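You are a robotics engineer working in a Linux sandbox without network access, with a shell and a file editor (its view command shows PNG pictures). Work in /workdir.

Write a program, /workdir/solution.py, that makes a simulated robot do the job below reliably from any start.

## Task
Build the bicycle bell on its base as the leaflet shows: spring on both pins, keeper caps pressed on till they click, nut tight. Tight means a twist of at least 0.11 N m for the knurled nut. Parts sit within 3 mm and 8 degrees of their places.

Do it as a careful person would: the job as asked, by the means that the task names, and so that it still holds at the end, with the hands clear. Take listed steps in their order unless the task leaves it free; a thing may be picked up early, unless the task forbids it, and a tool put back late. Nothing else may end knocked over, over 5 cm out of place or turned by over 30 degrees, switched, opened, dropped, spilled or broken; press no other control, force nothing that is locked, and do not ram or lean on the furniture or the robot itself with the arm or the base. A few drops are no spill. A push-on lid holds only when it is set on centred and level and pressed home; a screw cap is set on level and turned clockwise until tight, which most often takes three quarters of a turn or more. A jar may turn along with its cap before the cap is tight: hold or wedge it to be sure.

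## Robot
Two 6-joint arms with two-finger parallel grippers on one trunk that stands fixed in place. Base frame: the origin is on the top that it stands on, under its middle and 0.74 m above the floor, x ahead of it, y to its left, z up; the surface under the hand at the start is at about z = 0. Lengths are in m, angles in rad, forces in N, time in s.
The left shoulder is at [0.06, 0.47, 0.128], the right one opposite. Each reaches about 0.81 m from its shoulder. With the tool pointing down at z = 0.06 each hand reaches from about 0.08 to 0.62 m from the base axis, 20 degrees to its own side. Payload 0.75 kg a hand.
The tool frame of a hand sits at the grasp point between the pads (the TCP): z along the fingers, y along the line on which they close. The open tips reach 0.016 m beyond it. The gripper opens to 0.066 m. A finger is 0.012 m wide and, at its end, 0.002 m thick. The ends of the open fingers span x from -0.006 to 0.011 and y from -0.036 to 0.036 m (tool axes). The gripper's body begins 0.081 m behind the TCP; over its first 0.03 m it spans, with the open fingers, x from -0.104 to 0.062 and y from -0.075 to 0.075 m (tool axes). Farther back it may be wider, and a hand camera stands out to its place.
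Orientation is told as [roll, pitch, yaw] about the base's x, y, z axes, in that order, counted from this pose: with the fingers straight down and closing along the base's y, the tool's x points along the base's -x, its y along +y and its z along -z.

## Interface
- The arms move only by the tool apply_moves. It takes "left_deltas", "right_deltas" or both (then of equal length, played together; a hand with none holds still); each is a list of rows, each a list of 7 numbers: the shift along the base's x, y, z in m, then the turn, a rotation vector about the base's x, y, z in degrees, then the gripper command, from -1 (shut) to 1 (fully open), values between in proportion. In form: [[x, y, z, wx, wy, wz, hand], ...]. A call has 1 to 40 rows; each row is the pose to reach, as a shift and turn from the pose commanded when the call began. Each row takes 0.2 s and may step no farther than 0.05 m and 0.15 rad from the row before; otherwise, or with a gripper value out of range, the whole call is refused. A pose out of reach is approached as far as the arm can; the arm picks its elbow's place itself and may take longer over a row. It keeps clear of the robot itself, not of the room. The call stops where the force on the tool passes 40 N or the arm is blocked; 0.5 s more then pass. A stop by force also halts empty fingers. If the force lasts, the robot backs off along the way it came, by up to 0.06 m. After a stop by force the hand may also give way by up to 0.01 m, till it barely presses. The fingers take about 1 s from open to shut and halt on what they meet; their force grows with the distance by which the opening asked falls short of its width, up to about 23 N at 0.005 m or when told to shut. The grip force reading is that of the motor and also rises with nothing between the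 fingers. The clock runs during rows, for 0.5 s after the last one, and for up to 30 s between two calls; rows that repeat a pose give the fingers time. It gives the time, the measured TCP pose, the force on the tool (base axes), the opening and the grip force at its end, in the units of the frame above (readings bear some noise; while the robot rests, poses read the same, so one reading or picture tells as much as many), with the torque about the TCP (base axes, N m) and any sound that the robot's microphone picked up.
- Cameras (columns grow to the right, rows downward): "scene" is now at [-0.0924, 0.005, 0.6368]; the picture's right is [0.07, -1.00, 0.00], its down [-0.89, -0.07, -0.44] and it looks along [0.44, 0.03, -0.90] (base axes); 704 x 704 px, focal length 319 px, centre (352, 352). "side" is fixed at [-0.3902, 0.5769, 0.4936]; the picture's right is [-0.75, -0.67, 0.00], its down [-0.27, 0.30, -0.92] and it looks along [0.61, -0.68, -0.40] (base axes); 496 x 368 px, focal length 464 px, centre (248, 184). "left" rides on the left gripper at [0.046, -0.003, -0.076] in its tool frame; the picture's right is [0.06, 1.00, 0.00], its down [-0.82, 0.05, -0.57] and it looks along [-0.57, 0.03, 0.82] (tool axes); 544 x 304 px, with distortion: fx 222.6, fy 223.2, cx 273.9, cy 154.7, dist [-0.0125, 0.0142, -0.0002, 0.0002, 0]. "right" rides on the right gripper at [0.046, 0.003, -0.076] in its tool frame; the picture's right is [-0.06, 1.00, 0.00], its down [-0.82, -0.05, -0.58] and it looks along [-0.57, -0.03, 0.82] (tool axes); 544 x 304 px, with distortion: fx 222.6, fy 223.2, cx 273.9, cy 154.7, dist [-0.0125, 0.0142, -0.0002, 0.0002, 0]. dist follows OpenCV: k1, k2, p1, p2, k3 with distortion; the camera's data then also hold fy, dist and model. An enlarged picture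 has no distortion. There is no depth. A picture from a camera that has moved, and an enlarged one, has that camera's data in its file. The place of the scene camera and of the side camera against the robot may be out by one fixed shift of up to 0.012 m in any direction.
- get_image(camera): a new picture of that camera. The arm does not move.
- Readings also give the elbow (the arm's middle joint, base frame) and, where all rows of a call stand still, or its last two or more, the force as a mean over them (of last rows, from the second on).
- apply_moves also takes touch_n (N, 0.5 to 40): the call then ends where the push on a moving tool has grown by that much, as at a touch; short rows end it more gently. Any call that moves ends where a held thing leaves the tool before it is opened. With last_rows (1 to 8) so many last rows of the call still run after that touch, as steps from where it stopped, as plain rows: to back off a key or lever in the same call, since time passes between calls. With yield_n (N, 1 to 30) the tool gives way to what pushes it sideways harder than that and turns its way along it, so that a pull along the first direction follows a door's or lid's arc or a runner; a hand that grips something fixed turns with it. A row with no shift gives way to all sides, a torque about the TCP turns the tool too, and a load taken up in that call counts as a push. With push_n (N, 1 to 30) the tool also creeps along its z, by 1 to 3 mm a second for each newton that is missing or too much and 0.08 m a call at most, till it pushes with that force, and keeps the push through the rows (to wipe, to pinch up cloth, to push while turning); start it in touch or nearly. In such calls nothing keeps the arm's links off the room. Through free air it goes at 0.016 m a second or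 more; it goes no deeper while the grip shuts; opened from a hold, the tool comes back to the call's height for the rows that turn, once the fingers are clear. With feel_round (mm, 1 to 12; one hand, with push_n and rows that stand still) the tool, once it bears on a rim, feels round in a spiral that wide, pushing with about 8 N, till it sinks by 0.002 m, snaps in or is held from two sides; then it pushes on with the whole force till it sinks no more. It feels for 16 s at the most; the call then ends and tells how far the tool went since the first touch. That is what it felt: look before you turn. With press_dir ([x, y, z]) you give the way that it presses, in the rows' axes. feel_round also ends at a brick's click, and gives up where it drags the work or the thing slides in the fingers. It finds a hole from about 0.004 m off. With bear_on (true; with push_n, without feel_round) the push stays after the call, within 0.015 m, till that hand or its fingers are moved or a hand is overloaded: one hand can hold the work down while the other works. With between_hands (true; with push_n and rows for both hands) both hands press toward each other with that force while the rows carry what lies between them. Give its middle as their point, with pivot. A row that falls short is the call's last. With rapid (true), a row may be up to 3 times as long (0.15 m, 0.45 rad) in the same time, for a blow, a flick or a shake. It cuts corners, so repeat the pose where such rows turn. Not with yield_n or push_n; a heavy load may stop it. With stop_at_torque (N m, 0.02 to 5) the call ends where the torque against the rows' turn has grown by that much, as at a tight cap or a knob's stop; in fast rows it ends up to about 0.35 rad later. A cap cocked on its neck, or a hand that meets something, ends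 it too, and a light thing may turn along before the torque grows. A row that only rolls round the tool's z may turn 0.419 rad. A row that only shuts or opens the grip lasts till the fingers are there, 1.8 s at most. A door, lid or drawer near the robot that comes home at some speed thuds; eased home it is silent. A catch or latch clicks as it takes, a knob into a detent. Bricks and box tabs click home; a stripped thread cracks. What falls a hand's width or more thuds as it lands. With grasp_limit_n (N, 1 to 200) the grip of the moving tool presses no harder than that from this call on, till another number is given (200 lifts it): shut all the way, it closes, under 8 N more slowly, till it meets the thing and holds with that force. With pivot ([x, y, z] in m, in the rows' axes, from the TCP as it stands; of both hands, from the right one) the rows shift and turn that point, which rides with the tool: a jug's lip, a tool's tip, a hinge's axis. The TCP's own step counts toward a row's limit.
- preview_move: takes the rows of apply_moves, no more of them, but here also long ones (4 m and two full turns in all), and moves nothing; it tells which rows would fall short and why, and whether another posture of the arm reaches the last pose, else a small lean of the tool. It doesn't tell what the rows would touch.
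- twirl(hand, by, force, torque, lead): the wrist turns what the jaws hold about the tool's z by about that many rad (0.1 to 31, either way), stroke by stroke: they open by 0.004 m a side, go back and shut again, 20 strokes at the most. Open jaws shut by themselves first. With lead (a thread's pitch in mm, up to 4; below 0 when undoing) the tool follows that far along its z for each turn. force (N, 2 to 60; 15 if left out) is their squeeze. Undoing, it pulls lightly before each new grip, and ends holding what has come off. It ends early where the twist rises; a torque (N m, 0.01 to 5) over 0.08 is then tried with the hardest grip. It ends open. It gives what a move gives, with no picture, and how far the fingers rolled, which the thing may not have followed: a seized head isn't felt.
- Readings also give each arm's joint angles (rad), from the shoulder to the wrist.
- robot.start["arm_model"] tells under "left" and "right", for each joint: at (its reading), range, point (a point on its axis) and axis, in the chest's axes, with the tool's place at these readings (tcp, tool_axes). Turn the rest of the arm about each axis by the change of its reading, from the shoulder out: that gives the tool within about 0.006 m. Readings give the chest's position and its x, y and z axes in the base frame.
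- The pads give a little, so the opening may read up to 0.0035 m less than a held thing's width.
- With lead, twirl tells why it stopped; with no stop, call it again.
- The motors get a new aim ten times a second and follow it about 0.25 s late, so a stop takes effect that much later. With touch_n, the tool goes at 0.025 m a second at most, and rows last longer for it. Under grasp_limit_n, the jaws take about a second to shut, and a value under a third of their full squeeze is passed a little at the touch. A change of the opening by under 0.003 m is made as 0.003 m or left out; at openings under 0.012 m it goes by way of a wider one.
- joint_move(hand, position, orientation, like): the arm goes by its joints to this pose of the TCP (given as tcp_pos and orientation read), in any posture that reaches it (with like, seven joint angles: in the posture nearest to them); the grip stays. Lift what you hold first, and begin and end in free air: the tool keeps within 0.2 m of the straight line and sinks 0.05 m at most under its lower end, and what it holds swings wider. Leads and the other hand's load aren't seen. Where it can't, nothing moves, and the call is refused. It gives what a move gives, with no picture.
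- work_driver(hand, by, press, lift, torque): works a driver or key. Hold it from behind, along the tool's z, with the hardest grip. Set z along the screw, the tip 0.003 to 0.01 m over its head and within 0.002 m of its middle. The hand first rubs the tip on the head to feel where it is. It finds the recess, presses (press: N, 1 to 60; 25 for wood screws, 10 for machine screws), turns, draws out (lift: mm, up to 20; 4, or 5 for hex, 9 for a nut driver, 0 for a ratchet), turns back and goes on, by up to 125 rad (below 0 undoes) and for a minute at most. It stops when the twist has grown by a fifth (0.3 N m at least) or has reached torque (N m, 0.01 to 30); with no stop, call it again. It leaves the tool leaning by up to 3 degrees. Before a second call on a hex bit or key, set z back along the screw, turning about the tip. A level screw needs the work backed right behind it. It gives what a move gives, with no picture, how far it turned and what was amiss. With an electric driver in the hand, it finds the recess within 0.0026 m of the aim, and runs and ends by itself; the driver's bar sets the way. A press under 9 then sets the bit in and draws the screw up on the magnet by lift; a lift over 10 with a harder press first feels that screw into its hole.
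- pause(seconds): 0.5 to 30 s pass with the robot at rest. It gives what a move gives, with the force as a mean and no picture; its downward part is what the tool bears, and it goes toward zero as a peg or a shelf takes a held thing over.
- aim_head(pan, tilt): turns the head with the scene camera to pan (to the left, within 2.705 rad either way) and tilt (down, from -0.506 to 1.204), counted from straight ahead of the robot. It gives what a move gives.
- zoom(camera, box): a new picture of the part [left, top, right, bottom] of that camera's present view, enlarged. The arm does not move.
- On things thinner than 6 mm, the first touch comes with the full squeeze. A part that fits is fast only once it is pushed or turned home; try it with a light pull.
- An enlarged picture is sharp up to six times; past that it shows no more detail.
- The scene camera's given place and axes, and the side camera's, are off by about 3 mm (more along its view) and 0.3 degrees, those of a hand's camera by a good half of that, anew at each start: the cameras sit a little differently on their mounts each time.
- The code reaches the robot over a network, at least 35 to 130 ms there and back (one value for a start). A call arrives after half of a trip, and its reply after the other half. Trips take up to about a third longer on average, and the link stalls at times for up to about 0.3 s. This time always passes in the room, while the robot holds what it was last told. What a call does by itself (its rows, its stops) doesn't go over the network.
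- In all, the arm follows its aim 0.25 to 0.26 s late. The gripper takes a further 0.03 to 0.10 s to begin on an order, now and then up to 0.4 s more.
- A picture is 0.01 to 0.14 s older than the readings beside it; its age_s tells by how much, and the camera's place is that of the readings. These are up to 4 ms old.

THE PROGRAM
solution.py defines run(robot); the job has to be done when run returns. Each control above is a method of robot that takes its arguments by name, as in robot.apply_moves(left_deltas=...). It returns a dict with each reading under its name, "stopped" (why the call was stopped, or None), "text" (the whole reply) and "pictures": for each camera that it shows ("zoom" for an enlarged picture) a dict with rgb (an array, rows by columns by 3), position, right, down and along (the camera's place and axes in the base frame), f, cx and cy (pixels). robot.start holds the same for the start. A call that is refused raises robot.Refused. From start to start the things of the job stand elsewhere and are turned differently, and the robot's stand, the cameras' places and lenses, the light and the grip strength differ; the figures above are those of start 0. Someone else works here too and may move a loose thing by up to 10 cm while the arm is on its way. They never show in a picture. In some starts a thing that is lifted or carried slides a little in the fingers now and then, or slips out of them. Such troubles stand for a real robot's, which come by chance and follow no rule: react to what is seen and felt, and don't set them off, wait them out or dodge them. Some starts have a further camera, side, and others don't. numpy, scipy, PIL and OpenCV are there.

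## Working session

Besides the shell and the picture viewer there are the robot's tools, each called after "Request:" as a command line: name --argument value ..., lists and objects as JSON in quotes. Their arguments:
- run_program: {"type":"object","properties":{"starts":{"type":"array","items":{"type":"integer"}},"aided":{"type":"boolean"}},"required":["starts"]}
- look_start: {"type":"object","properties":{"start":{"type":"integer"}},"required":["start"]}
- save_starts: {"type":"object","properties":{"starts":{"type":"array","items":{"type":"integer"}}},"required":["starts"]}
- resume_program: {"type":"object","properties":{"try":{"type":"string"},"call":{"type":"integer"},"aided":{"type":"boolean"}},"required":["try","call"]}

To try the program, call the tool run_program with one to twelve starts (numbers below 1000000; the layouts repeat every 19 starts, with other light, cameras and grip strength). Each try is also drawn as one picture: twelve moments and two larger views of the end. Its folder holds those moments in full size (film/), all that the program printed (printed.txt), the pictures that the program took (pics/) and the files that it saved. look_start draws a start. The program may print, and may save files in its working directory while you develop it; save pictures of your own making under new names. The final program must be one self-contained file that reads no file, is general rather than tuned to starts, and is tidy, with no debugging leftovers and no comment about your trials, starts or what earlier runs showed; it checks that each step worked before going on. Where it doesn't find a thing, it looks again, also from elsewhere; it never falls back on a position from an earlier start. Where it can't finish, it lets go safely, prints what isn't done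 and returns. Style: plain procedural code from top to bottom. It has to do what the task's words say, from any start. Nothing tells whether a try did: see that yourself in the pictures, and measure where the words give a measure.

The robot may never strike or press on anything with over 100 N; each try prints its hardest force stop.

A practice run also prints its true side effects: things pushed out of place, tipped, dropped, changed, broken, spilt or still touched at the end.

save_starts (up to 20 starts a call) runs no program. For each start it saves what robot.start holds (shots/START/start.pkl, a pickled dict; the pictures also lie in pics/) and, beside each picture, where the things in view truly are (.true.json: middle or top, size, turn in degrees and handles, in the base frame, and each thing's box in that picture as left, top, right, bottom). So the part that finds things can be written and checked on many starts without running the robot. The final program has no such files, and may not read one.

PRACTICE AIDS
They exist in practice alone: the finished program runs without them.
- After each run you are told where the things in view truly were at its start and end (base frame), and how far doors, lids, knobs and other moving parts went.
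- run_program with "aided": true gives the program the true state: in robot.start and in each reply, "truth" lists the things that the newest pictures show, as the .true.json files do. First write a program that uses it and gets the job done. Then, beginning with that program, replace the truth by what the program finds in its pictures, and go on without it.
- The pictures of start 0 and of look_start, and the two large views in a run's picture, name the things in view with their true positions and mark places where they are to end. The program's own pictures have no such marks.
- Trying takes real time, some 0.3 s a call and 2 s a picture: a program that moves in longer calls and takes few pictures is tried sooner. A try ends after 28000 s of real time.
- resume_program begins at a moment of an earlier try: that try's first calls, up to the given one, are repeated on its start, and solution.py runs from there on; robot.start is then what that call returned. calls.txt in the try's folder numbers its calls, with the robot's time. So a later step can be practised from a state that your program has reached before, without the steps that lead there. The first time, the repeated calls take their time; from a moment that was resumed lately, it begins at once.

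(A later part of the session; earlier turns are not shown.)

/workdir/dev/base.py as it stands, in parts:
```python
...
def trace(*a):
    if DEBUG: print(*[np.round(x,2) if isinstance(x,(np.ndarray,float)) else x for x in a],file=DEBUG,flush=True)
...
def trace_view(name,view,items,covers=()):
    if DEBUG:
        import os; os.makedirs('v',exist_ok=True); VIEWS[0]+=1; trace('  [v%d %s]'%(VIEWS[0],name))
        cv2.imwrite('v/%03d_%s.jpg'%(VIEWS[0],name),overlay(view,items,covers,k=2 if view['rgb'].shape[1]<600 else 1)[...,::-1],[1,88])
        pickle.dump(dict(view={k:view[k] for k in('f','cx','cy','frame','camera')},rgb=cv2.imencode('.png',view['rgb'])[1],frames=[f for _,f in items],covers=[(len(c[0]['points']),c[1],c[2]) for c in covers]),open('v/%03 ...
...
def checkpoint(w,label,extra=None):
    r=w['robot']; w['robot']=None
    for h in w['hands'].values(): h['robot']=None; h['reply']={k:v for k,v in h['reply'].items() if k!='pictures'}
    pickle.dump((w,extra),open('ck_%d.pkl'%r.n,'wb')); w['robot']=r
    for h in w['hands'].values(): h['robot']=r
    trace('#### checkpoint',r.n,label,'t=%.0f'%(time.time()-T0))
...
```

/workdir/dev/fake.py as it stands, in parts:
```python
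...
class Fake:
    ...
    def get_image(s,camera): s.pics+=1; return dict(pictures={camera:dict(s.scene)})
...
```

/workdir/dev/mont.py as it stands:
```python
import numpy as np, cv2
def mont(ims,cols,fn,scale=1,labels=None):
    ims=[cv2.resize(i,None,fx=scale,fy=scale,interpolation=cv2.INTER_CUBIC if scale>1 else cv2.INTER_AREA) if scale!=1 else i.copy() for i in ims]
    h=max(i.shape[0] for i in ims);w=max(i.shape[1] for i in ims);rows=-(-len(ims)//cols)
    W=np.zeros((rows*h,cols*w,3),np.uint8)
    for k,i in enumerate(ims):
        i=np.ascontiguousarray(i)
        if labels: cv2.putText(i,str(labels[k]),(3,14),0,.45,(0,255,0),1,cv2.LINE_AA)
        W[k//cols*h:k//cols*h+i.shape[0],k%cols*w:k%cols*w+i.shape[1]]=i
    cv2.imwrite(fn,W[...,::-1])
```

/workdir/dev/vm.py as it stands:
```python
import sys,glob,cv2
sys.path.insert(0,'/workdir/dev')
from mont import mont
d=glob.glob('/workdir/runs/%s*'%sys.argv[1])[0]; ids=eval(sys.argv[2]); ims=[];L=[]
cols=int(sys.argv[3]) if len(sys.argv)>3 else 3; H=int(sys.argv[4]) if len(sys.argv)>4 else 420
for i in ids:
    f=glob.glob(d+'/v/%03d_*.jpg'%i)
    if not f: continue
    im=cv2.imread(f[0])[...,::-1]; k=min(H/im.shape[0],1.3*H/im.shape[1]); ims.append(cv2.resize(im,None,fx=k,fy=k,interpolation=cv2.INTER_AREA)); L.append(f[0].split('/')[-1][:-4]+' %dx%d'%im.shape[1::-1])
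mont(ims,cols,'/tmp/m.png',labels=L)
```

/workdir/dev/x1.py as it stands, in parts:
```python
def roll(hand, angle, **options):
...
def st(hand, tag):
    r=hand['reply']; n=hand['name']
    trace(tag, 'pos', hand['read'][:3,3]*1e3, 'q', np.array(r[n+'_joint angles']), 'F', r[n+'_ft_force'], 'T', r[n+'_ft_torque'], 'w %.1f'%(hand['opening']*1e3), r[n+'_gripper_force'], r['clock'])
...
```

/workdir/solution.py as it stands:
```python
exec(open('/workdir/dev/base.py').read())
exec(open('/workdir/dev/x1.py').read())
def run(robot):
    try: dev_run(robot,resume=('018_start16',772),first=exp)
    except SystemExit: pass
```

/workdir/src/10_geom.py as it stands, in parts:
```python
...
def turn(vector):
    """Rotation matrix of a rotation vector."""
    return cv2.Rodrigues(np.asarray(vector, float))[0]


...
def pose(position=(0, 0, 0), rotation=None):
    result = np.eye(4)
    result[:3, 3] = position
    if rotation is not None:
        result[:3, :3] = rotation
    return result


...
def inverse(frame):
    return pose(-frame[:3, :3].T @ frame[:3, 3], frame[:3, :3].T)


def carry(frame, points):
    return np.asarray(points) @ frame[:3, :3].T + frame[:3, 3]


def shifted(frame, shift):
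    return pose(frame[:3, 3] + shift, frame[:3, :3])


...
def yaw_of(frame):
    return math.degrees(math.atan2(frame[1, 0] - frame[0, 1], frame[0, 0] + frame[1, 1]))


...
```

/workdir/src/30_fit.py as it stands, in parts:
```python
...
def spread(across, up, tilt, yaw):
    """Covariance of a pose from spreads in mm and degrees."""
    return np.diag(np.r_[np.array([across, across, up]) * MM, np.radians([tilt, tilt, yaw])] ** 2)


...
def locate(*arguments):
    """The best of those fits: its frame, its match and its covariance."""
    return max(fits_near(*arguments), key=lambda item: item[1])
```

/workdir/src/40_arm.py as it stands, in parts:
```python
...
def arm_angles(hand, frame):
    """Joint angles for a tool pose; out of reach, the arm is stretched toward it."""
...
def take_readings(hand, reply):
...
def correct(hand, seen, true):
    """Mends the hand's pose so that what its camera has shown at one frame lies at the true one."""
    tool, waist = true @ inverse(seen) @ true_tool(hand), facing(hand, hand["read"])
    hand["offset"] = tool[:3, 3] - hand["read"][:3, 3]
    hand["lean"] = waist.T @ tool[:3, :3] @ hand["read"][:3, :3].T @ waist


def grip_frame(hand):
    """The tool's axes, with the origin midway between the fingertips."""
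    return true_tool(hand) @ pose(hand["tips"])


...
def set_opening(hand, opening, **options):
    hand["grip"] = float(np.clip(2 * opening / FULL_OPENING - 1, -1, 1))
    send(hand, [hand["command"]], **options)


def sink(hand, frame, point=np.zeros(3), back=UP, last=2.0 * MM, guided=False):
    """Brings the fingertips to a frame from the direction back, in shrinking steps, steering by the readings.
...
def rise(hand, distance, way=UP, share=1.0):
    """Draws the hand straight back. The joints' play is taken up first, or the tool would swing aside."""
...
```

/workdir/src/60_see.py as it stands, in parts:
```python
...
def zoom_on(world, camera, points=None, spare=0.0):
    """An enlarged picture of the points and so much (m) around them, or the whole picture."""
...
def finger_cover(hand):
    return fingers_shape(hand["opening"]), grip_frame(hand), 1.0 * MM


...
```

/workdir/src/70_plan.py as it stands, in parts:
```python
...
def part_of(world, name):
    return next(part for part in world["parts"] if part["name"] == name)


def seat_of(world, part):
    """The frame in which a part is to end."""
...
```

View /tmp/m.png

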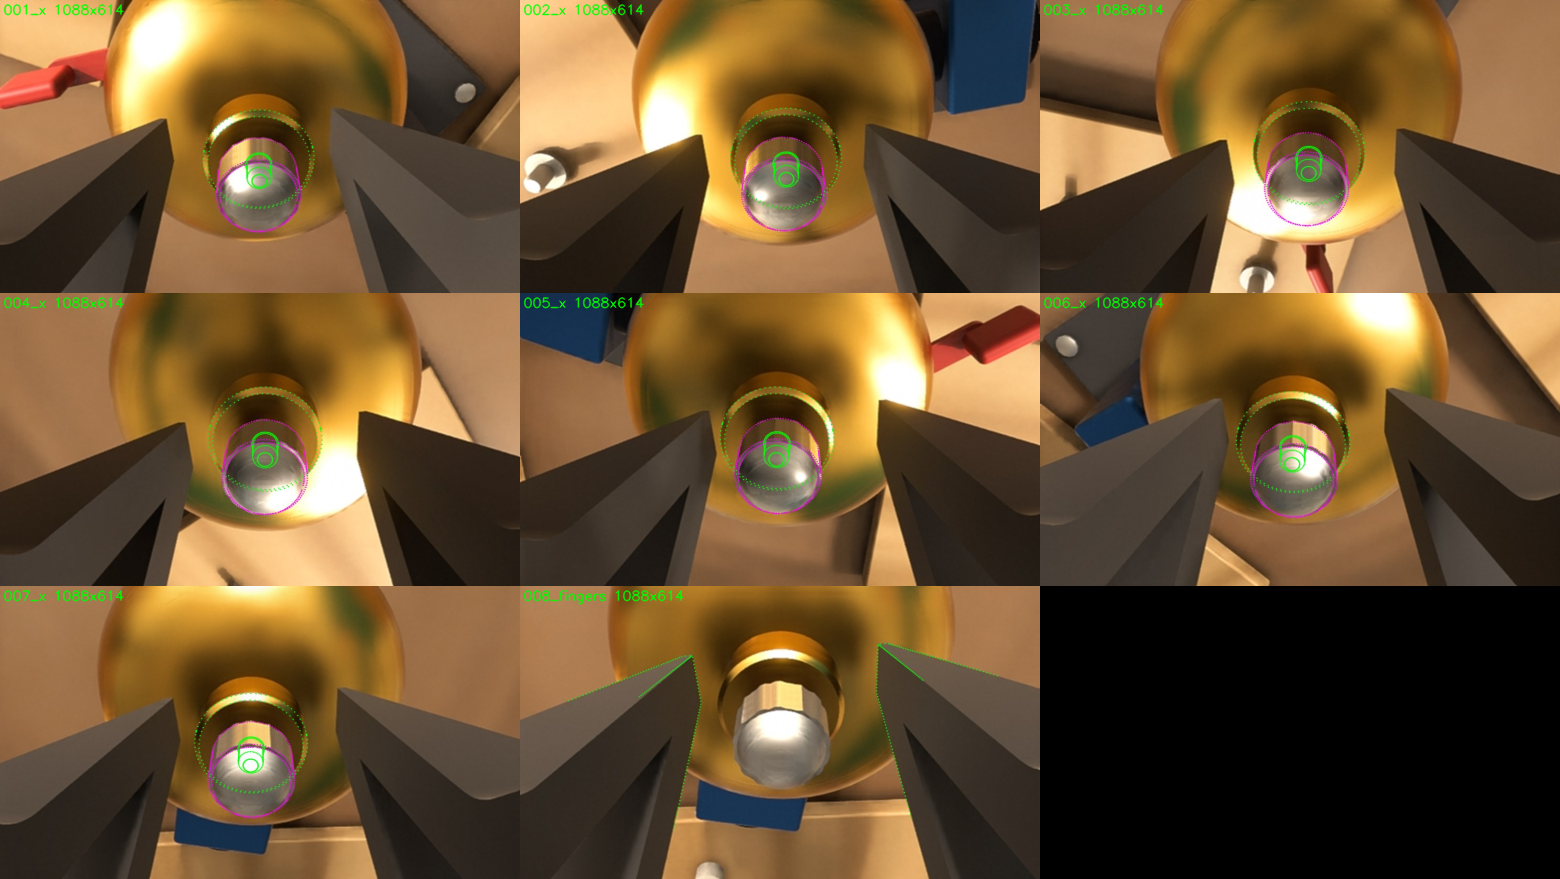

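```bash
cd /workdir
cat >> dev/x1.py <<'E'
def anchor(hand):
    c=hand['command']
    r=hand['robot'].joint_move(hand=hand['name'],position=c[:3,3].tolist(),orientation=Rotation.from_matrix(c[:3,:3]@DOWN).as_euler('xyz').tolist())
    take_readings(hand,r)
def look(w,hand,nut,dome):
    seat=seat_of(w,dome)
    view=zoom_on(w,hand['name'],carry(seat,w['crown']['points']),0.016)
    cov=[finger_cover(hand),(nut['shape'],shifted(seat_of(w,nut),3*MM*UP),2*MM)]
    seen,m,_=locate(dome['shape'],[seat],[view],spread(8,3,.05,.05),0.008,cov)
    seen,m2,_=locate(w['crown'],[seen],[view],spread(.7,.2,.05,.05),0.0015,cov)
    correct(hand,seen,seat)
    n0=shifted(seen@pose([0,0,.035]),3*MM*UP)
    ns,m3,_=locate(nut['shape'],[n0],[view],spread(.3,3,.05,.05),0.003,cov[:1])
    trace_view('x',view,[(w['crown'],seen),(nut['shape'],ns)],cov[:1])
    trace('   crown in grip',carry(inverse(grip_frame(hand)),carry(seat,[0,0,.035]))*1e3,m,m2,'nut',(ns[:3,3]-carry(seen,[0,0,.035]))*1e3,m3)
def truth(w):
    T=w['robot'].get_image(camera='scene').get('truth') or []
    trace('   TRUTH',[(t['name'],t['foot_top_z'],t['yaw']) for t in T if t['name'].split()[-1] in('nut','dome')])
def exp2(w):
    hand=[h for h in w['hands'].values() if h['held']][0]; nut=hand['held']; dome=part_of(w,'dome')
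    nut['frame']=grip_frame(hand)@hand['hold']; hand['held']=None
    set_opening(hand,0.028,grasp_limit_n=200); st(hand,'open')
    rise(hand,0.03,share=0.5); st(hand,'risen')
    anchor(hand); st(hand,'anchored')
    q=arm_angles(hand,hand['command'])[5]
    roll(hand, hand['sense']*(-2.7-q)); st(hand,'rolled')
    P=np.array([-4*MM,0,0])
    def goal(h):
        g=grip_frame(hand); R=turn(UP*math.radians(yaw_of(g@pose(rotation=DOWN))))@DOWN
        return pose(seat_of(w,nut)[:3,3]+h*UP,R)@pose(-P)
    look(w,hand,nut,dome); sink(hand,goal(0.016),P,last=4*MM); look(w,hand,nut,dome); sink(hand,goal(0.004),P); look(w,hand,nut,dome); st(hand,'down'); truth(w)
    for k in range(10):
        set_opening(hand,0.0); st(hand,'shut')
        stop=roll(hand,5.4,stop_at_torque=0.08); st(hand,'stroke %d %s'%(k,stop))
        if stop: break
        set_opening(hand,0.028); roll(hand,-5.4); st(hand,'back'); look(w,hand,nut,dome); truth(w)
    truth(w); checkpoint(w,'seated')
    for k in range(16):
        if arm_angles(hand,hand['read'])[5]>2.85: break
        roll(hand,0.06); st(hand,'tight %d'%k)
    truth(w)
    set_opening(hand,0.028); look(w,hand,nut,dome); rise(hand,0.04); truth(w)
    raise SystemExit
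E
sed -i 's/first=exp)/first=exp2)/' solution.py
```

```text
(no output)
```

Request:
resume_program --try "018_start16" --call 772 --aided true

```text
start 16: the program ran to its end; ended at 775 s after 82 calls; force stops 0; side effects: none; picture: runs/020_start16/film.png
truly, at the start (base frame, m): thumb lever middle [0.246, 0.211, 0.032], turned -73.0 degrees; return spring middle [0.281, 0.12, 0.025], turned -73.0 degrees; step gear middle [0.159, 0.193, 0.027], turned -73.0 degrees; bell rotor middle [0.135, -0.067, 0.013], turned 154.0 degrees; striker ring middle [0.208, -0.17, 0.025], turned -78.0 degrees; striker ring middle [0.22, -0.224, 0.025], turned -78.0 degrees; bell dome middle [0.082, -0.146, 0.018], turned -90.0 degrees; keeper cap middle [0.231, -0.273, 0.024], turned -78.0 degrees; keeper cap middle [0.24, -0.317, 0.024], turned -78.0 degrees; knurled nut middle [0.187, -0.408, 0.007], turned 100.0 degrees; dome board middle [0.277, -0.227, 0.013], turned -78.0 degrees; gear board middle [0.223, 0.155, 0.016], turned -73.0 degrees; leaflet middle [0.551, -0.099, 0.133], turned -77.0 degrees
truly, at the end (base frame, m): thumb lever middle [0.211, 0.02, 0.087], turned -89.0 degrees; bell dome middle [0.22, -0.011, 0.106], turned -125.0 degrees; knurled nut middle [0.22, -0.01, 0.13], turned 140.0 degrees; gear board middle [0.223, 0.155, 0.016], turned -73.0 degrees; dome board middle [0.277, -0.227, 0.013], turned -78.0 degrees; leaflet middle [0.551, -0.099, 0.133], turned -77.0 degrees
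```

```bash
cd /workdir; cat runs/020_start16/dbg.txt | grep -v "   rise\|\[v" | tr -s ' ' | cut -c1-200
```

```text
open pos [217.1 -4.9 146.8] q [1.22 0.46 0. 1.19 0.06 1.47 0.02] F [2.7, 7.2, 2.6] T [-0.17, 0.07, 0.04] w 28.1 0.0 679.1
risen pos [217.1 -4.2 178.1] q [1.22 0.46 0. 1.09 0.06 1.57 0.03] F [-2.3, -5.6, -3.6] T [0.16, -0.03, -0.03] w 28.1 0.0 683.9
anchored pos [218.8 -3.9 186.9] q [1.22 0.46 0. 1.06 0.05 1.59 0.03] F [-0.6, -3.7, -5.1] T [0.14, -0.03, 0.02] w 28.1 0.0 684.6
rolled pos [219.7 -4. 187.5] q [ 1.22 0.46 0. 1.06 0.05 1.59 -2.69] F [-0.5, -1.5, -3.7] T [0.08, 0.02, 0.01] w 28.1 0.1 686.7
 crown in grip [-9.31 0.18 44.77] 0.59 0.73 nut [0.41 0.67 5.52] 0.53
 sink 8.6 [ -1.49 0.22 -19. ] [-0.28 0.04 -0.17]
 sink 6.0 [ -0.4 -0.14 -13.6 ] [-0.29 0.05 -0.17]
 sink 4.3 [ 0.64 -0.08 -9.6 ] [-0.29 0.04 -0.17]
 sink 3.6 [-0.03 -0.18 -6.9 ] [-0.49 0.16 -0.18]
 sink 3.6 [-0.03 -0.18 -3.8 ] [-0.49 0.16 -0.18]
 sink 3.4 [ 0.34 -0.05 -0.5 ] [-0.5 0.16 -0.07]
 crown in grip [-3.22 -0.52 17.65] 0.62 0.73 nut [0.26 0.45 4.65] 0.56
 sink 4.3 [ 0.92 -0.02 -7.76] [-0.49 0.18 -0. ]
 sink 2.7 [ 0.95 0.12 -6.86] [-0.57 0.25 -0.12]
 sink 2.4 [ 1.53 0.15 -6.97] [-0.43 0.04 -0.39]
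 sink 2.4 [ 0. 0.2 -7.06] [-0.8 0.23 -0.36]
 sink 2.5 [-1.52 -0. -6.36] [-1.13 0.29 -0.38]
 sink 2.2 [-1.46 0.05 -4.76] [-1.22 0.37 -0.38]
 sink 2.0 [ 0.41 0.15 -0.36] [-0.93 0.26 -0.37]
 crown in grip [-3.51 -0.27 5.7 ] 0.61 0.74 nut [0.42 0.64 5.28] 0.53
down pos [215.8 -8.6 148.5] q [ 1.23 0.43 0. 1.23 0.04 1.43 -2.7 ] F [2.2, 7.6, 2.2] T [-0.17, 0.01, -0.03] w 28.1 0.0 697.9
 TRUTH [('bell dome', [0.088, 0.123], -125.0), ('knurled nut', [0.128, 0.141], 139.0)]
shut pos [215.5 -8.5 148.3] q [ 1.23 0.43 0. 1.23 0.04 1.43 -2.7 ] F [2.2, 8.2, 4.6] T [-0.18, 0.1, -0.03] w 14.8 32.6 699.1
stroke 0 None pos [216.1 -8.3 147.7] q [1.23 0.43 0. 1.24 0.04 1.43 2.69] F [3.5, 9.8, 2.2] T [-0.03, -0.1, 0.0] w 14.8 32.8 703.2
back pos [216. -9.7 146.3] q [ 1.23 0.43 0. 1.24 0.04 1.43 -2.69] F [0.7, 5.1, 1.8] T [-0.05, 0.0, 0.01] w 28.1 0.1 707.6
 crown in grip [-2.61 -1.26 3.7 ] 0.62 0.73 nut [0.35 0.61 4.46] 0.56
 TRUTH [('bell dome', [0.088, 0.123], -125.0), ('knurled nut', [0.127, 0.141], -170.0)]
shut pos [214.4 -9.4 146.3] q [ 1.23 0.43 0. 1.24 0.04 1.43 -2.7 ] F [-1.0, 0.4, 0.7] T [0.19, -0.02, -0.01] w 14.8 32.3 709.0
stroke 1 None pos [216.5 -10.1 146.1] q [1.23 0.43 0. 1.24 0.04 1.43 2.68] F [-1.5, -0.6, -0.8] T [0.08, -0.13, 0.02] w 14.0 32.9 714.4
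back pos [215.6 -10.2 145. ] q [ 1.23 0.43 0. 1.24 0.04 1.43 -2.7 ] F [-0.6, -2.3, -2.7] T [0.12, -0.09, 0.0] w 28.1 0.1 718.9
 crown in grip [-2.22 -1.21 2.35] 0.62 0.74 nut [0.34 0.67 3.83] 0.53
 TRUTH [('bell dome', [0.088, 0.123], -125.0), ('knurled nut', [0.126, 0.14], -103.0)]
shut pos [214.1 -9.5 145.4] q [ 1.23 0.43 0. 1.24 0.04 1.43 -2.7 ] F [0.5, 4.3, 0.4] T [-0.11, 0.13, 0.03] w 14.4 33.0 720.0
stroke 2 None pos [216.4 -9.6 144.9] q [1.23 0.43 0. 1.24 0.04 1.43 2.69] F [1.6, 2.7, -0.1] T [0.14, -0.18, 0.0] w 14.0 32.7 723.4
back pos [215.7 -9.8 145.3] q [ 1.23 0.43 0. 1.24 0.04 1.43 -2.69] F [0.3, -2.7, -1.7] T [0.1, 0.0, -0.02] w 28.1 0.2 727.7
 crown in grip [-2.3 -1.05 2.51] 0.61 0.74 nut [0.19 0.53 2.71] 0.53
 TRUTH [('bell dome', [0.088, 0.123], -125.0), ('knurled nut', [0.126, 0.139], -59.0)]
shut pos [214.4 -9.8 145.7] q [ 1.23 0.43 0. 1.24 0.05 1.43 -2.7 ] F [-3.0, -5.0, -1.7] T [0.2, -0.05, 0.04] w 14.4 33.1 728.9
stroke 3 None pos [216.5 -9.8 145.5] q [1.23 0.43 0. 1.24 0.04 1.43 2.68] F [-0.5, -1.0, -0.9] T [0.11, -0.17, -0.02] w 14.0 33.0 733.4
back pos [215.8 -9.8 145.8] q [ 1.23 0.43 0. 1.24 0.04 1.43 -2.69] F [1.5, 2.9, 0.0] T [0.01, 0.03, 0.01] w 28.1 0.0 737.8
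 crown in grip [-2.43 -1.14 3.13] 0.61 0.73 nut [0.35 0.66 2.6 ] 0.53
 TRUTH [('bell dome', [0.088, 0.123], -125.0), ('knurled nut', [0.125, 0.139], -13.0)]
shut pos [214.5 -9.3 145.7] q [ 1.23 0.43 0. 1.24 0.04 1.43 -2.7 ] F [-1.0, 0.0, 0.8] T [0.11, -0.01, 0.0] w 14.4 33.1 739.1
stroke 4 None pos [216.4 -9.4 145.7] q [1.23 0.43 0. 1.24 0.04 1.43 2.7 ] F [2.4, 3.6, 0.8] T [0.08, -0.01, -0.01] w 14.0 32.7 743.1
back pos [215.9 -10.2 145.1] q [ 1.23 0.43 0. 1.24 0.04 1.43 -2.69] F [0.0, -1.9, -2.7] T [0.13, -0.04, 0.03] w 28.1 0.2 747.4
 crown in grip [-2.18 -1.4 2.51] 0.61 0.74 nut [0.34 0.62 1.84] 0.52
 TRUTH [('bell dome', [0.088, 0.123], -125.0), ('knurled nut', [0.124, 0.138], 31.0)]
shut pos [214.7 -9.3 145.3] q [ 1.23 0.43 0. 1.24 0.05 1.43 -2.7 ] F [0.2, 2.2, 0.6] T [-0.15, -0.01, -0.03] w 14.4 32.5 748.7
stroke 5 None pos [216.4 -9.6 145.2] q [1.23 0.43 0. 1.24 0.04 1.43 2.68] F [0.6, 2.4, 0.2] T [0.08, -0.12, -0.03] w 14.0 32.5 752.9
back pos [216.2 -9.5 145.6] q [ 1.23 0.43 0. 1.24 0.04 1.43 -2.69] F [1.7, 2.1, -0.3] T [-0.03, 0.01, 0.0] w 28.1 0.1 757.2
 crown in grip [-2.82 -1.28 2.85] 0.62 0.74 nut [0.32 0.59 1.01] 0.5
 TRUTH [('bell dome', [0.088, 0.123], -125.0), ('knurled nut', [0.124, 0.137], 77.0)]
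shut pos [214.6 -9.2 145.6] q [ 1.23 0.43 0. 1.24 0.05 1.43 -2.7 ] F [-0.9, -0.3, -0.2] T [0.15, 0.0, 0.01] w 14.4 32.9 758.4
 REPLY stopped in row 14 (right hand): the torque grew by the amount asked; the commanded pose is now the measured one stopped in row 14 (right hand): the torque grew by the amount asked; the commande
stroke 6 stopped in row 14 (right hand): the torque grew by the amount asked; the commanded pose is now the measured one pos [217.1 -9.5 145.4] q [1.22 0.43 0. 1.24 0.04 1.42 2.29] F [0.7, 1.9, 0.1] T
 TRUTH [('bell dome', [0.088, 0.123], -125.0), ('knurled nut', [0.123, 0.137], 141.0)]
#### checkpoint 836 seated t=73
tight 0 pos [217.1 -9.6 145.4] q [1.23 0.43 0. 1.24 0.04 1.43 2.32] F [1.0, 2.2, 5.4] T [-0.13, 0.13, 0.11] w 14.0 33.2 762.8
tight 1 pos [216.8 -9.3 145.4] q [1.23 0.43 0. 1.24 0.04 1.42 2.37] F [2.0, 4.9, 7.8] T [-0.29, 0.04, 0.19] w 14.0 33.5 763.6
tight 2 pos [216.7 -9.5 145.4] q [1.23 0.43 0. 1.24 0.04 1.42 2.42] F [-0.1, -3.6, 0.3] T [0.16, -0.04, 0.29] w 14.4 32.7 764.4
tight 3 pos [216.7 -9.5 145.4] q [1.23 0.43 0. 1.24 0.04 1.42 2.48] F [0.7, 2.1, 7.2] T [-0.18, 0.11, 0.31] w 14.4 32.6 765.4
tight 4 pos [216.4 -9.3 145.6] q [1.23 0.43 0. 1.24 0.04 1.42 2.55] F [-0.1, -1.8, -0.5] T [0.15, -0.02, 0.25] w 14.8 33.1 766.1
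tight 5 pos [216.3 -9.4 145.6] q [1.23 0.43 0. 1.24 0.04 1.43 2.61] F [-1.0, -1.7, 0.7] T [-0.08, 0.1, 0.21] w 14.8 33.0 767.0
tight 6 pos [216.2 -9.2 145.6] q [1.23 0.43 0. 1.24 0.04 1.43 2.67] F [0.4, 0.2, -0.5] T [-0.13, -0.02, 0.21] w 14.8 32.9 767.7
tight 7 pos [216.1 -9.1 145.6] q [1.23 0.43 0. 1.24 0.04 1.42 2.73] F [-1.9, -4.2, -1.1] T [0.2, -0.12, 0.15] w 14.8 33.2 768.5
tight 8 pos [216. -9.1 145.6] q [1.23 0.43 0. 1.24 0.04 1.43 2.8 ] F [-1.5, -4.4, 0.1] T [0.23, 0.01, 0.13] w 14.8 32.7 769.2
tight 9 pos [215.9 -8.9 145.6] q [1.23 0.43 0. 1.24 0.04 1.42 2.85] F [0.8, 2.9, 2.0] T [-0.14, -0.05, 0.1] w 14.8 33.2 770.0
 TRUTH [('bell dome', [0.088, 0.123], -125.0), ('knurled nut', [0.123, 0.137], 140.0)]
 crown in grip [-2.16 -0.11 2.78] 0.61 0.75 nut [0.16 0.78 0.53] 0.57
 TRUTH [('bell dome', [0.088, 0.123], -125.0), ('knurled nut', [0.123, 0.137], 140.0)]
```

```bash
cd /workdir
sed -n 765,803p runs/018_start18/dbg.txt | tr -s ' ' | cut -c1-420; echo -----; sed -n 775,817p runs/018_start6/dbg.txt | tr -s ' ' | cut -c1-420
```

```text
 sink 2.7 [ 0.35 -0.22 -5.8 ] [-0.6 0.34 2.2 ]
 sink 2.0 [ 0.22 -0.26 -4.61] [-0.71 0.26 2.23]
 sink 2.0 [-0.13 -0.09 -4. ] [-0.73 0.37 2.26]
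 sink 2.0 [-0.28 -0.03 -3.21] [-0.84 0.35 2.25]
 sink 2.0 [ 0.25 -0.13 0.49] [-0.84 0.35 2.25]
 sink 2.5 [ 0.64 -0.05 -1.81] [-0.84 0.35 2.25]
 sink 1.8 [ 1.07 -0.16 -0.21] [-0.84 0.35 2.25]
 short 0.21
 press 14 4.5 [1.7, 1.5, 14.8]
 REPLY None heard: snap
 press 22 3.0 [0.4, -3.9, 22.2]
 seated True [ 0.75 1.11 -6.54 3.85 -0.92 -1.97]
 open False [2.83 1.58 0.07]
 rise [-0.85 -0.51 0.04] [-0.37 -0.19 0.05] [-0.1, -7.2, 4.4]
 rise [-1.99 -1.4 0.01] [-0.68 -0.09 0.14] [-0.7, -7.3, 3.8]
 rise [-2.16 -1.43 0.06] [-1.15 0.1 0.3 ] [-0.9, -4.5, 4.1]
 rise [-2.03 -0.79 0.23] [-1.36 -0. 0.27] [-2.4, -11.6, 1.0]
 rise [-0.98 -0.09 1. ] [-1.69 0.16 0.31] [-3.5, -9.9, -4.0]
 rise [ 0.11 -0.52 1.19] [-1.83 0.24 0.21] [-3.9, -7.8, -1.1]
 rise [ 0.18 -0.45 4.28] [-1.91 0.29 0.34] [-2.1, -9.5, -3.0]
 rise [ 0.28 -0.05 7.48] [-1.91 0.29 0.34] [-2.0, -8.9, -2.4]
 rise [ 0.26 0.08 11.55] [-2.16 0.35 0.35] [-2.1, -8.5, -2.9]
 rise [ 0.05 0.15 18.24] [-2.28 0.43 0.26] [-2.0, -6.5, -2.5]
 rise [ 0.2 -0.16 29.8 ] [-2.67 0.57 0.29] [-1.8, -7.4, -3.8]
 rise [ 0.3 0.3 44.29] [-2.79 0.6 0.23] [-1.5, -5.7, -4.5]
 [v155 fixed]
 fixed 0.57 [-0.38 -0.19 -0.13 -0.22 0.04 -1.24] [ 3.98 -0.05 -5.55] [-5.16 1.62 2.26]
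 [v156 fixed]
 fixed 0.67 [-0.05 -0.05 -0.2 0.2 0.06 -0.42] [ 3.84 -0.02 -5.33] [-5.18 1.34 3.49]
 [v157 rotor]
 part rotor 0.32 [-1.33 0.19 0.93 0.59 3.45 -8.94]
 [v158 cap]
 part second cap 0.88 [ 0.29 -2.41 3.57 -1.81 0.98 0.85]
 TRUTH bell yaw -90.3 lever [0.161, 0.07] z[0.078, 0.095] y-88 t0; spring [0.152, 0.039] z[0.078, 0.084] y-96 t0; gear [0.19, 0.04] z[0.078, 0.087] y148 t0; rotor [0.17, 0.04] z[0.078, 0.104] y-91 t0; ring [0.17, 0.02] z[0.092, 0.095] y-67 t0; ring [0.171, 0.062] z[0.092, 0.095] y14 t0; cap [0.17, 0.019] z[0.096, 0.104] y125 t0; cap [0.171, 0.061] z[0.096, 0.104] y50 t0
 sits second cap [-1.99 -0.93 -4.13] 0 2.02
MISHAP second cap it does not sit at its place
 rise [ 0.85 2.7 11.57] [ 0.75 -0.25 0.23] [-1.0, -3.7, -5.4]
 rise [ 0.31 1.42 17.85] [ 0.49 -0.15 0.25] [0.8, -1.3, -5.8]
 rise [ 0.22 1.29 34.97] [ 0.74 -0.2 0.3 ] [-0.8, -2.3, -5.9]
-----
 [v152 rotor]
 part rotor 0.5 [ 0.29 -0.33 -0.6 -0.55 -0.77 0.48]
 at [ 0.36 0.07 13.79 0.19 -0.14 -0.9 ]
 sink 3.2 [-0.95 0.13 -7.9 ] [-0.4 0.28 0.72]
 sink 2.8 [-0.26 0.4 -3.38] [-0.28 0.3 0.71]
 sink 2.0 [-0.49 -0.27 -1.71] [-0.45 0.21 0.59]
 sink 1.7 [-0.06 -0.72 -2.2 ] [-0.39 0.11 0.16]
 sink 2.2 [ 0.04 1.24 -1.4 ] [-0.39 0.12 0.16]
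 sink 1.4 [ 0.22 1.03 -0. ] [-0.41 0.23 0.19]
 sink 2.5 [-0.54 0.95 -3.21] [-0.52 0.21 0.19]
 sink 3.2 [-0.36 0.71 -0.82] [-0.59 0.25 0.21]
 short 0.82
 press 14 2.7 [3.3, 3.7, 14.0]
 press 22 1.7 [1.8, -2.1, 22.1]
 REPLY None heard: snap
 press 30 2.5 [-0.2, -6.3, 33.0]
 seated True [ 2.2 3.13 -5.07 4.88 -1.86 -0.66]
 open False [3.39 1.11 0.25]
 rise [-0.23 -0.01 0. ] [-0.02 0.11 0.03] [-0.3, -5.2, 18.7]
 rise [-0.54 -0.14 0.08] [-0.16 0.2 -0.04] [-0.6, -7.5, 12.2]
 rise [-0.6 -0.13 0.03] [-0.47 0.36 0.03] [1.3, -3.4, 11.3]
 rise [-0.91 -0.36 -0.09] [-0.6 0.4 0.05] [-1.1, -6.5, 7.9]
 rise [-1.2 -0.48 -0.15] [-1.04 0.6 0.26] [-2.4, -8.6, 6.1]
 rise [-2.25 -1.1 -0.01] [-1.47 0.74 0.33] [-3.3, -9.2, 3.4]
 rise [-2.39 -1.16 0.06] [-1.67 0.87 0.38] [-3.3, -8.8, 1.8]
 rise [-2.18 -0.85 -0.04] [-2.34 1.09 0.55] [-4.4, -12.1, 1.6]
 rise [-1.82 -0.1 0.14] [-2.54 1.22 0.6 ] [-5.5, -11.9, -0.7]
 rise [-0.74 0.07 0.62] [-2.67 1.31 0.57] [-6.1, -11.4, -2.9]
 rise [-1.04 -0.5 1.99] [-2.91 1.33 0.54] [-5.9, -12.6, -2.8]
 rise [ 0.36 -0.37 6. ] [-2.79 1.34 0.53] [-4.4, -12.0, -3.3]
 rise [ 0.28 -0.5 9.1 ] [-2.87 1.49 0.75] [-5.1, -12.9, -3.4]
 rise [ 0.81 -0.09 16.6 ] [-2.85 1.38 0.78] [-4.1, -10.1, -2.5]
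 [v153 fixed]
 fixed 0.52 [-0.06 0.07 0.16 -0.16 -0.13 0.14] [2.9 4.08 3.11] [ 2.22 0.12 -1.29]
 [v154 fixed]
 fixed 0.58 [-0.11 -0.02 -0.13 0.18 0.14 0. ] [3.11 3.86 3. ] [ 2.4 0.02 -1.43]
 [v155 rotor]
 part rotor 0.4 [ 0.42 -0.79 -0.45 0.29 0.02 -9.05]
 [v156 cap]
 part second cap 0.2 [ 2.35 -2.8 1.87 -0.96 0.13 -0.67]
 TRUTH bell yaw -90.1 lever [0.261, 0.07] z[0.078, 0.095] y-89 t0; spring [0.251, 0.039] z[0.078, 0.084] y-95 t0; gear [0.291, 0.04] z[0.078, 0.087] y-32 t0; rotor [0.27, 0.04] z[0.078, 0.104] y-90 t0; ring [0.271, 0.019] z[0.092, 0.095] y113 t0; ring [0.27, 0.061] z[0.092, 0.095] y158 t0; cap [0.271, 0.019] z[0.096, 0.104] y164 t0; cap [0.27, 0.061] z[0.096, 0.104] y166 t0
MISHAP second cap it does not sit at its place
 rise [0.64 1.26 7.22] [ 0.21 -0.19 0.05] [-2.8, -6.4, -4.7]
```

```bash
cd /workdir; python dev/vm.py 018_start18 "[151,152,153,154,157,158]" 3 400; cp /tmp/m.png /tmp/m1.png; python dev/vm.py 018_start6 "[149,150,151,152,155,156]" 3 400
```

```text
(no output)
```

View /tmp/m1.png

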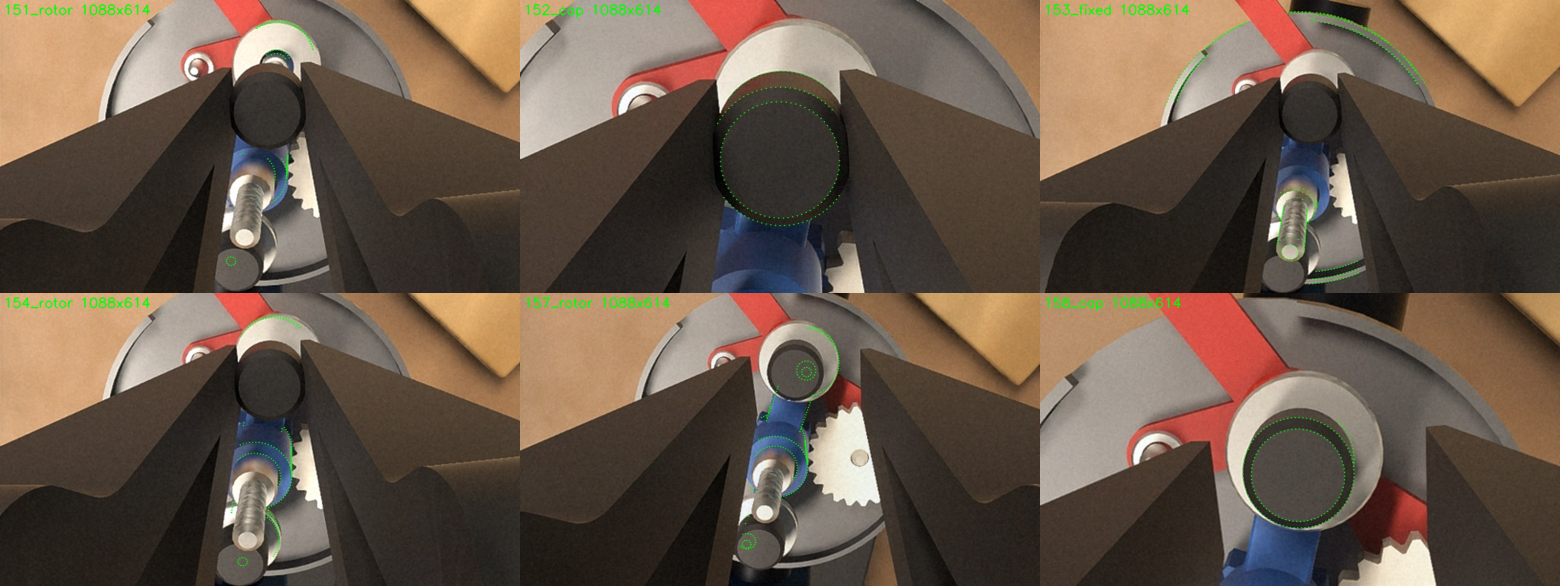

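View /tmp/m.png

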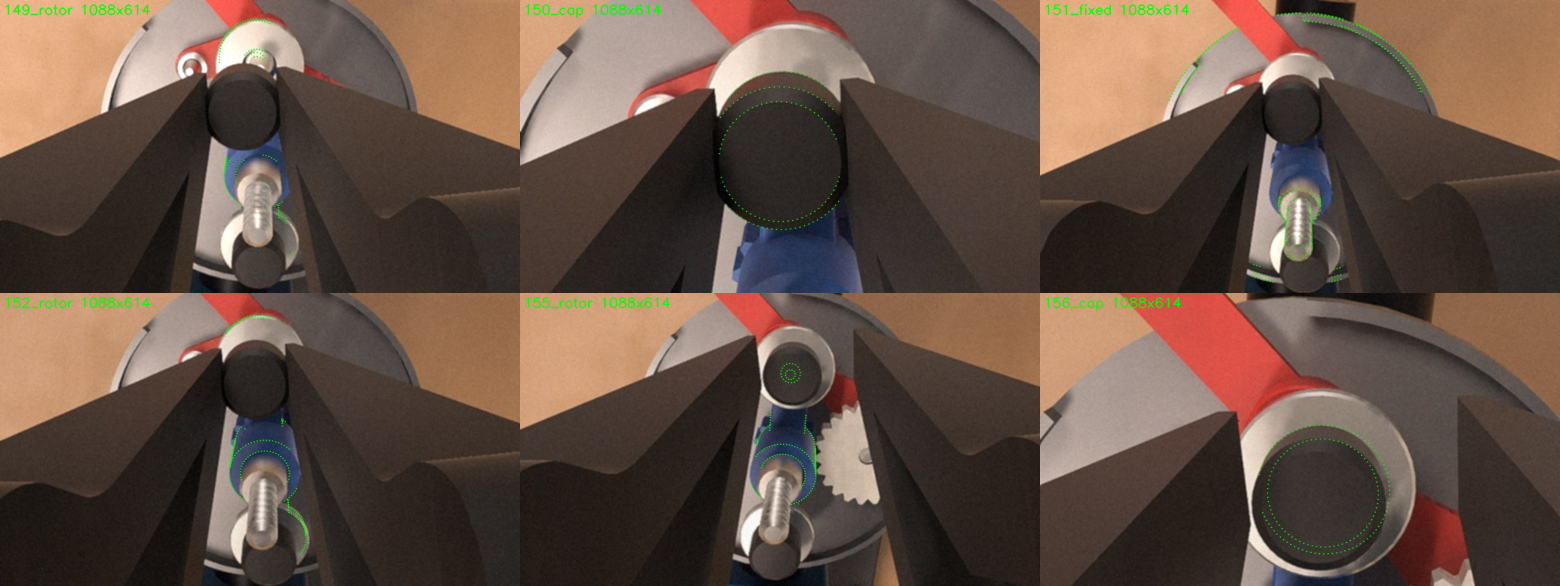

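```bash
cd /workdir; sed -n 655,719p runs/018_start3/dbg.txt | grep -v "   rise" | tr -s ' ' | cut -c1-420; python dev/vm.py 018_start3 "[126,127,128,129,130,131,132,133,134,135,136,137,138,139]" 4 300
```

```text
 sink 7.6 [ 0.48 0.2 -21.12] [ 0.35 -0.22 -0.06]
 sink 5.8 [ 0.09 0.88 -14.73] [ 0.23 0.18 -0.03]
 sink 4.0 [ 0.04 -1.17 -11.12] [ 0.07 0.18 -0.08]
 sink 3.9 [ 0.55 0.98 -6.62] [ 0.17 0.18 -0.09]
 sink 5.2 [ 0.69 -0.83 -2.42] [ 0.07 0.18 -0.08]
 sink 1.9 [-0.02 0.19 -2.41] [-0.16 0.29 0.01]
 sink 1.9 [ 0.22 0.96 -0.91] [-0.16 0.29 0.01]
 [v130 cap]
 part first cap 0.71 [-0.1 0.07 0.04 0.01 0.1 -0.12]
 [v131 fixed]
 fixed 0.72 [ 0.14 -0.5 0.19 0.09 0.08 0.27] [ 1.34 -2.93 7.64] [3.02 0.81 1.09]
 [v132 rotor]
 part rotor 0.61 [-0.01 -0.07 -0.16 0.11 -0.05 0.31]
 at [ 0.85 0.3 26.35 0.08 -0.27 -0.72]
 sink 4.8 [ -0.04 -1.24 -10.62] [-0.26 -0.12 0.42]
 sink 3.7 [ 0.11 1.04 -6.24] [-0.19 0.09 -0.06]
 sink 3.0 [ 0.88 -0.68 -2.83] [-0.18 -0.02 -0.08]
 sink 2.8 [-0.45 0.51 -2.82] [-0.58 0.1 -0.03]
 sink 2.8 [-0.11 -0.13 -0.02] [-0.58 0.1 -0.03]
 [v133 cap]
 part first cap 0.68 [-0.14 -0.34 -0.01 -0. 0.06 -0.09]
 [v134 fixed]
 fixed 0.73 [-0.16 -0.45 0.04 -0.07 0.01 0.08] [ 1.23 -2.32 7.41] [2.93 0.87 0.82]
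 [v135 rotor]
 part rotor 0.57 [-0.08 0.01 0.06 -0.11 -0.04 0.02]
 at [ 0.04 0.13 12.5 0.65 -0.05 -0.16]
 sink 2.8 [ 0.19 -0.23 -6.17] [-0.65 0.05 0.16]
 sink 2.2 [ 0.64 0.07 -3.77] [-0.65 0.05 0.16]
 sink 2.0 [ 0.38 0.11 -3.77] [-0.77 0.05 0.17]
 sink 2.0 [ 0.38 -0.09 -1.46] [-0.88 0.05 0.18]
 sink 1.5 [-0.22 -0.01 -1.55] [-1.05 0.05 0.18]
 sink 1.6 [-0.08 -0.08 -0.26] [-1. 0.05 0.18]
 sink 2.5 [-0.29 0.1 -3.25] [-1.17 0.11 0.2 ]
 sink 3.3 [-0.31 -0.01 -1.25] [-1.28 0.11 0.21]
 sink 1.2 [-0.69 0.22 -0.24] [-1.34 0.11 0.21]
 short 0.24
 press 14 1.5 [1.4, 1.7, 15.0]
 press 22 3.9 [-0.5, -3.0, 23.1]
 press 30 0.3 [-1.3, -6.0, 35.0]
 seated True [ 1.03 5.17 -4.91 5.17 -0.6 -0.43]
 open False [1.44 1.52 0.13]
 [v136 fixed]
 fixed 0.7 [-0.06 0.3 0.41 -0.01 0.13 1.89] [ 1.41 -1.94 7.4 ] [2.93 0.79 0.73]
 [v137 fixed]
 fixed 0.73 [ 0.03 -0.1 -0.22 0.08 -0.04 0.26] [ 2.33 -2.27 7. ] [ 2.82 0.71 -1.16]
 [v138 rotor]
 part rotor 0.62 [ 0.2 0.36 -0.05 1.67 -0.01 -10.01]
 [v139 cap]
 part first cap 0.1 [ 2.54 -1.59 0.71 0.19 -0.36 -0.76]
 TRUTH bell yaw -90.3 lever [0.162, 0.071] z[0.078, 0.095] y-92 t0; spring [0.152, 0.039] z[0.078, 0.084] y86 t0; gear [0.191, 0.04] z[0.078, 0.087] y-99 t0; rotor [0.17, 0.04] z[0.077, 0.105] y-99 t2; ring [0.173, 0.063] z[0.111, 0.115] y115 t2; ring [0.167, 0.019] z[0.091, 0.094] y-11 t2; cap [0.189, 0.049] z[0.084, 0.1] y46 t86
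MISHAP first cap it does not sit at its place
```

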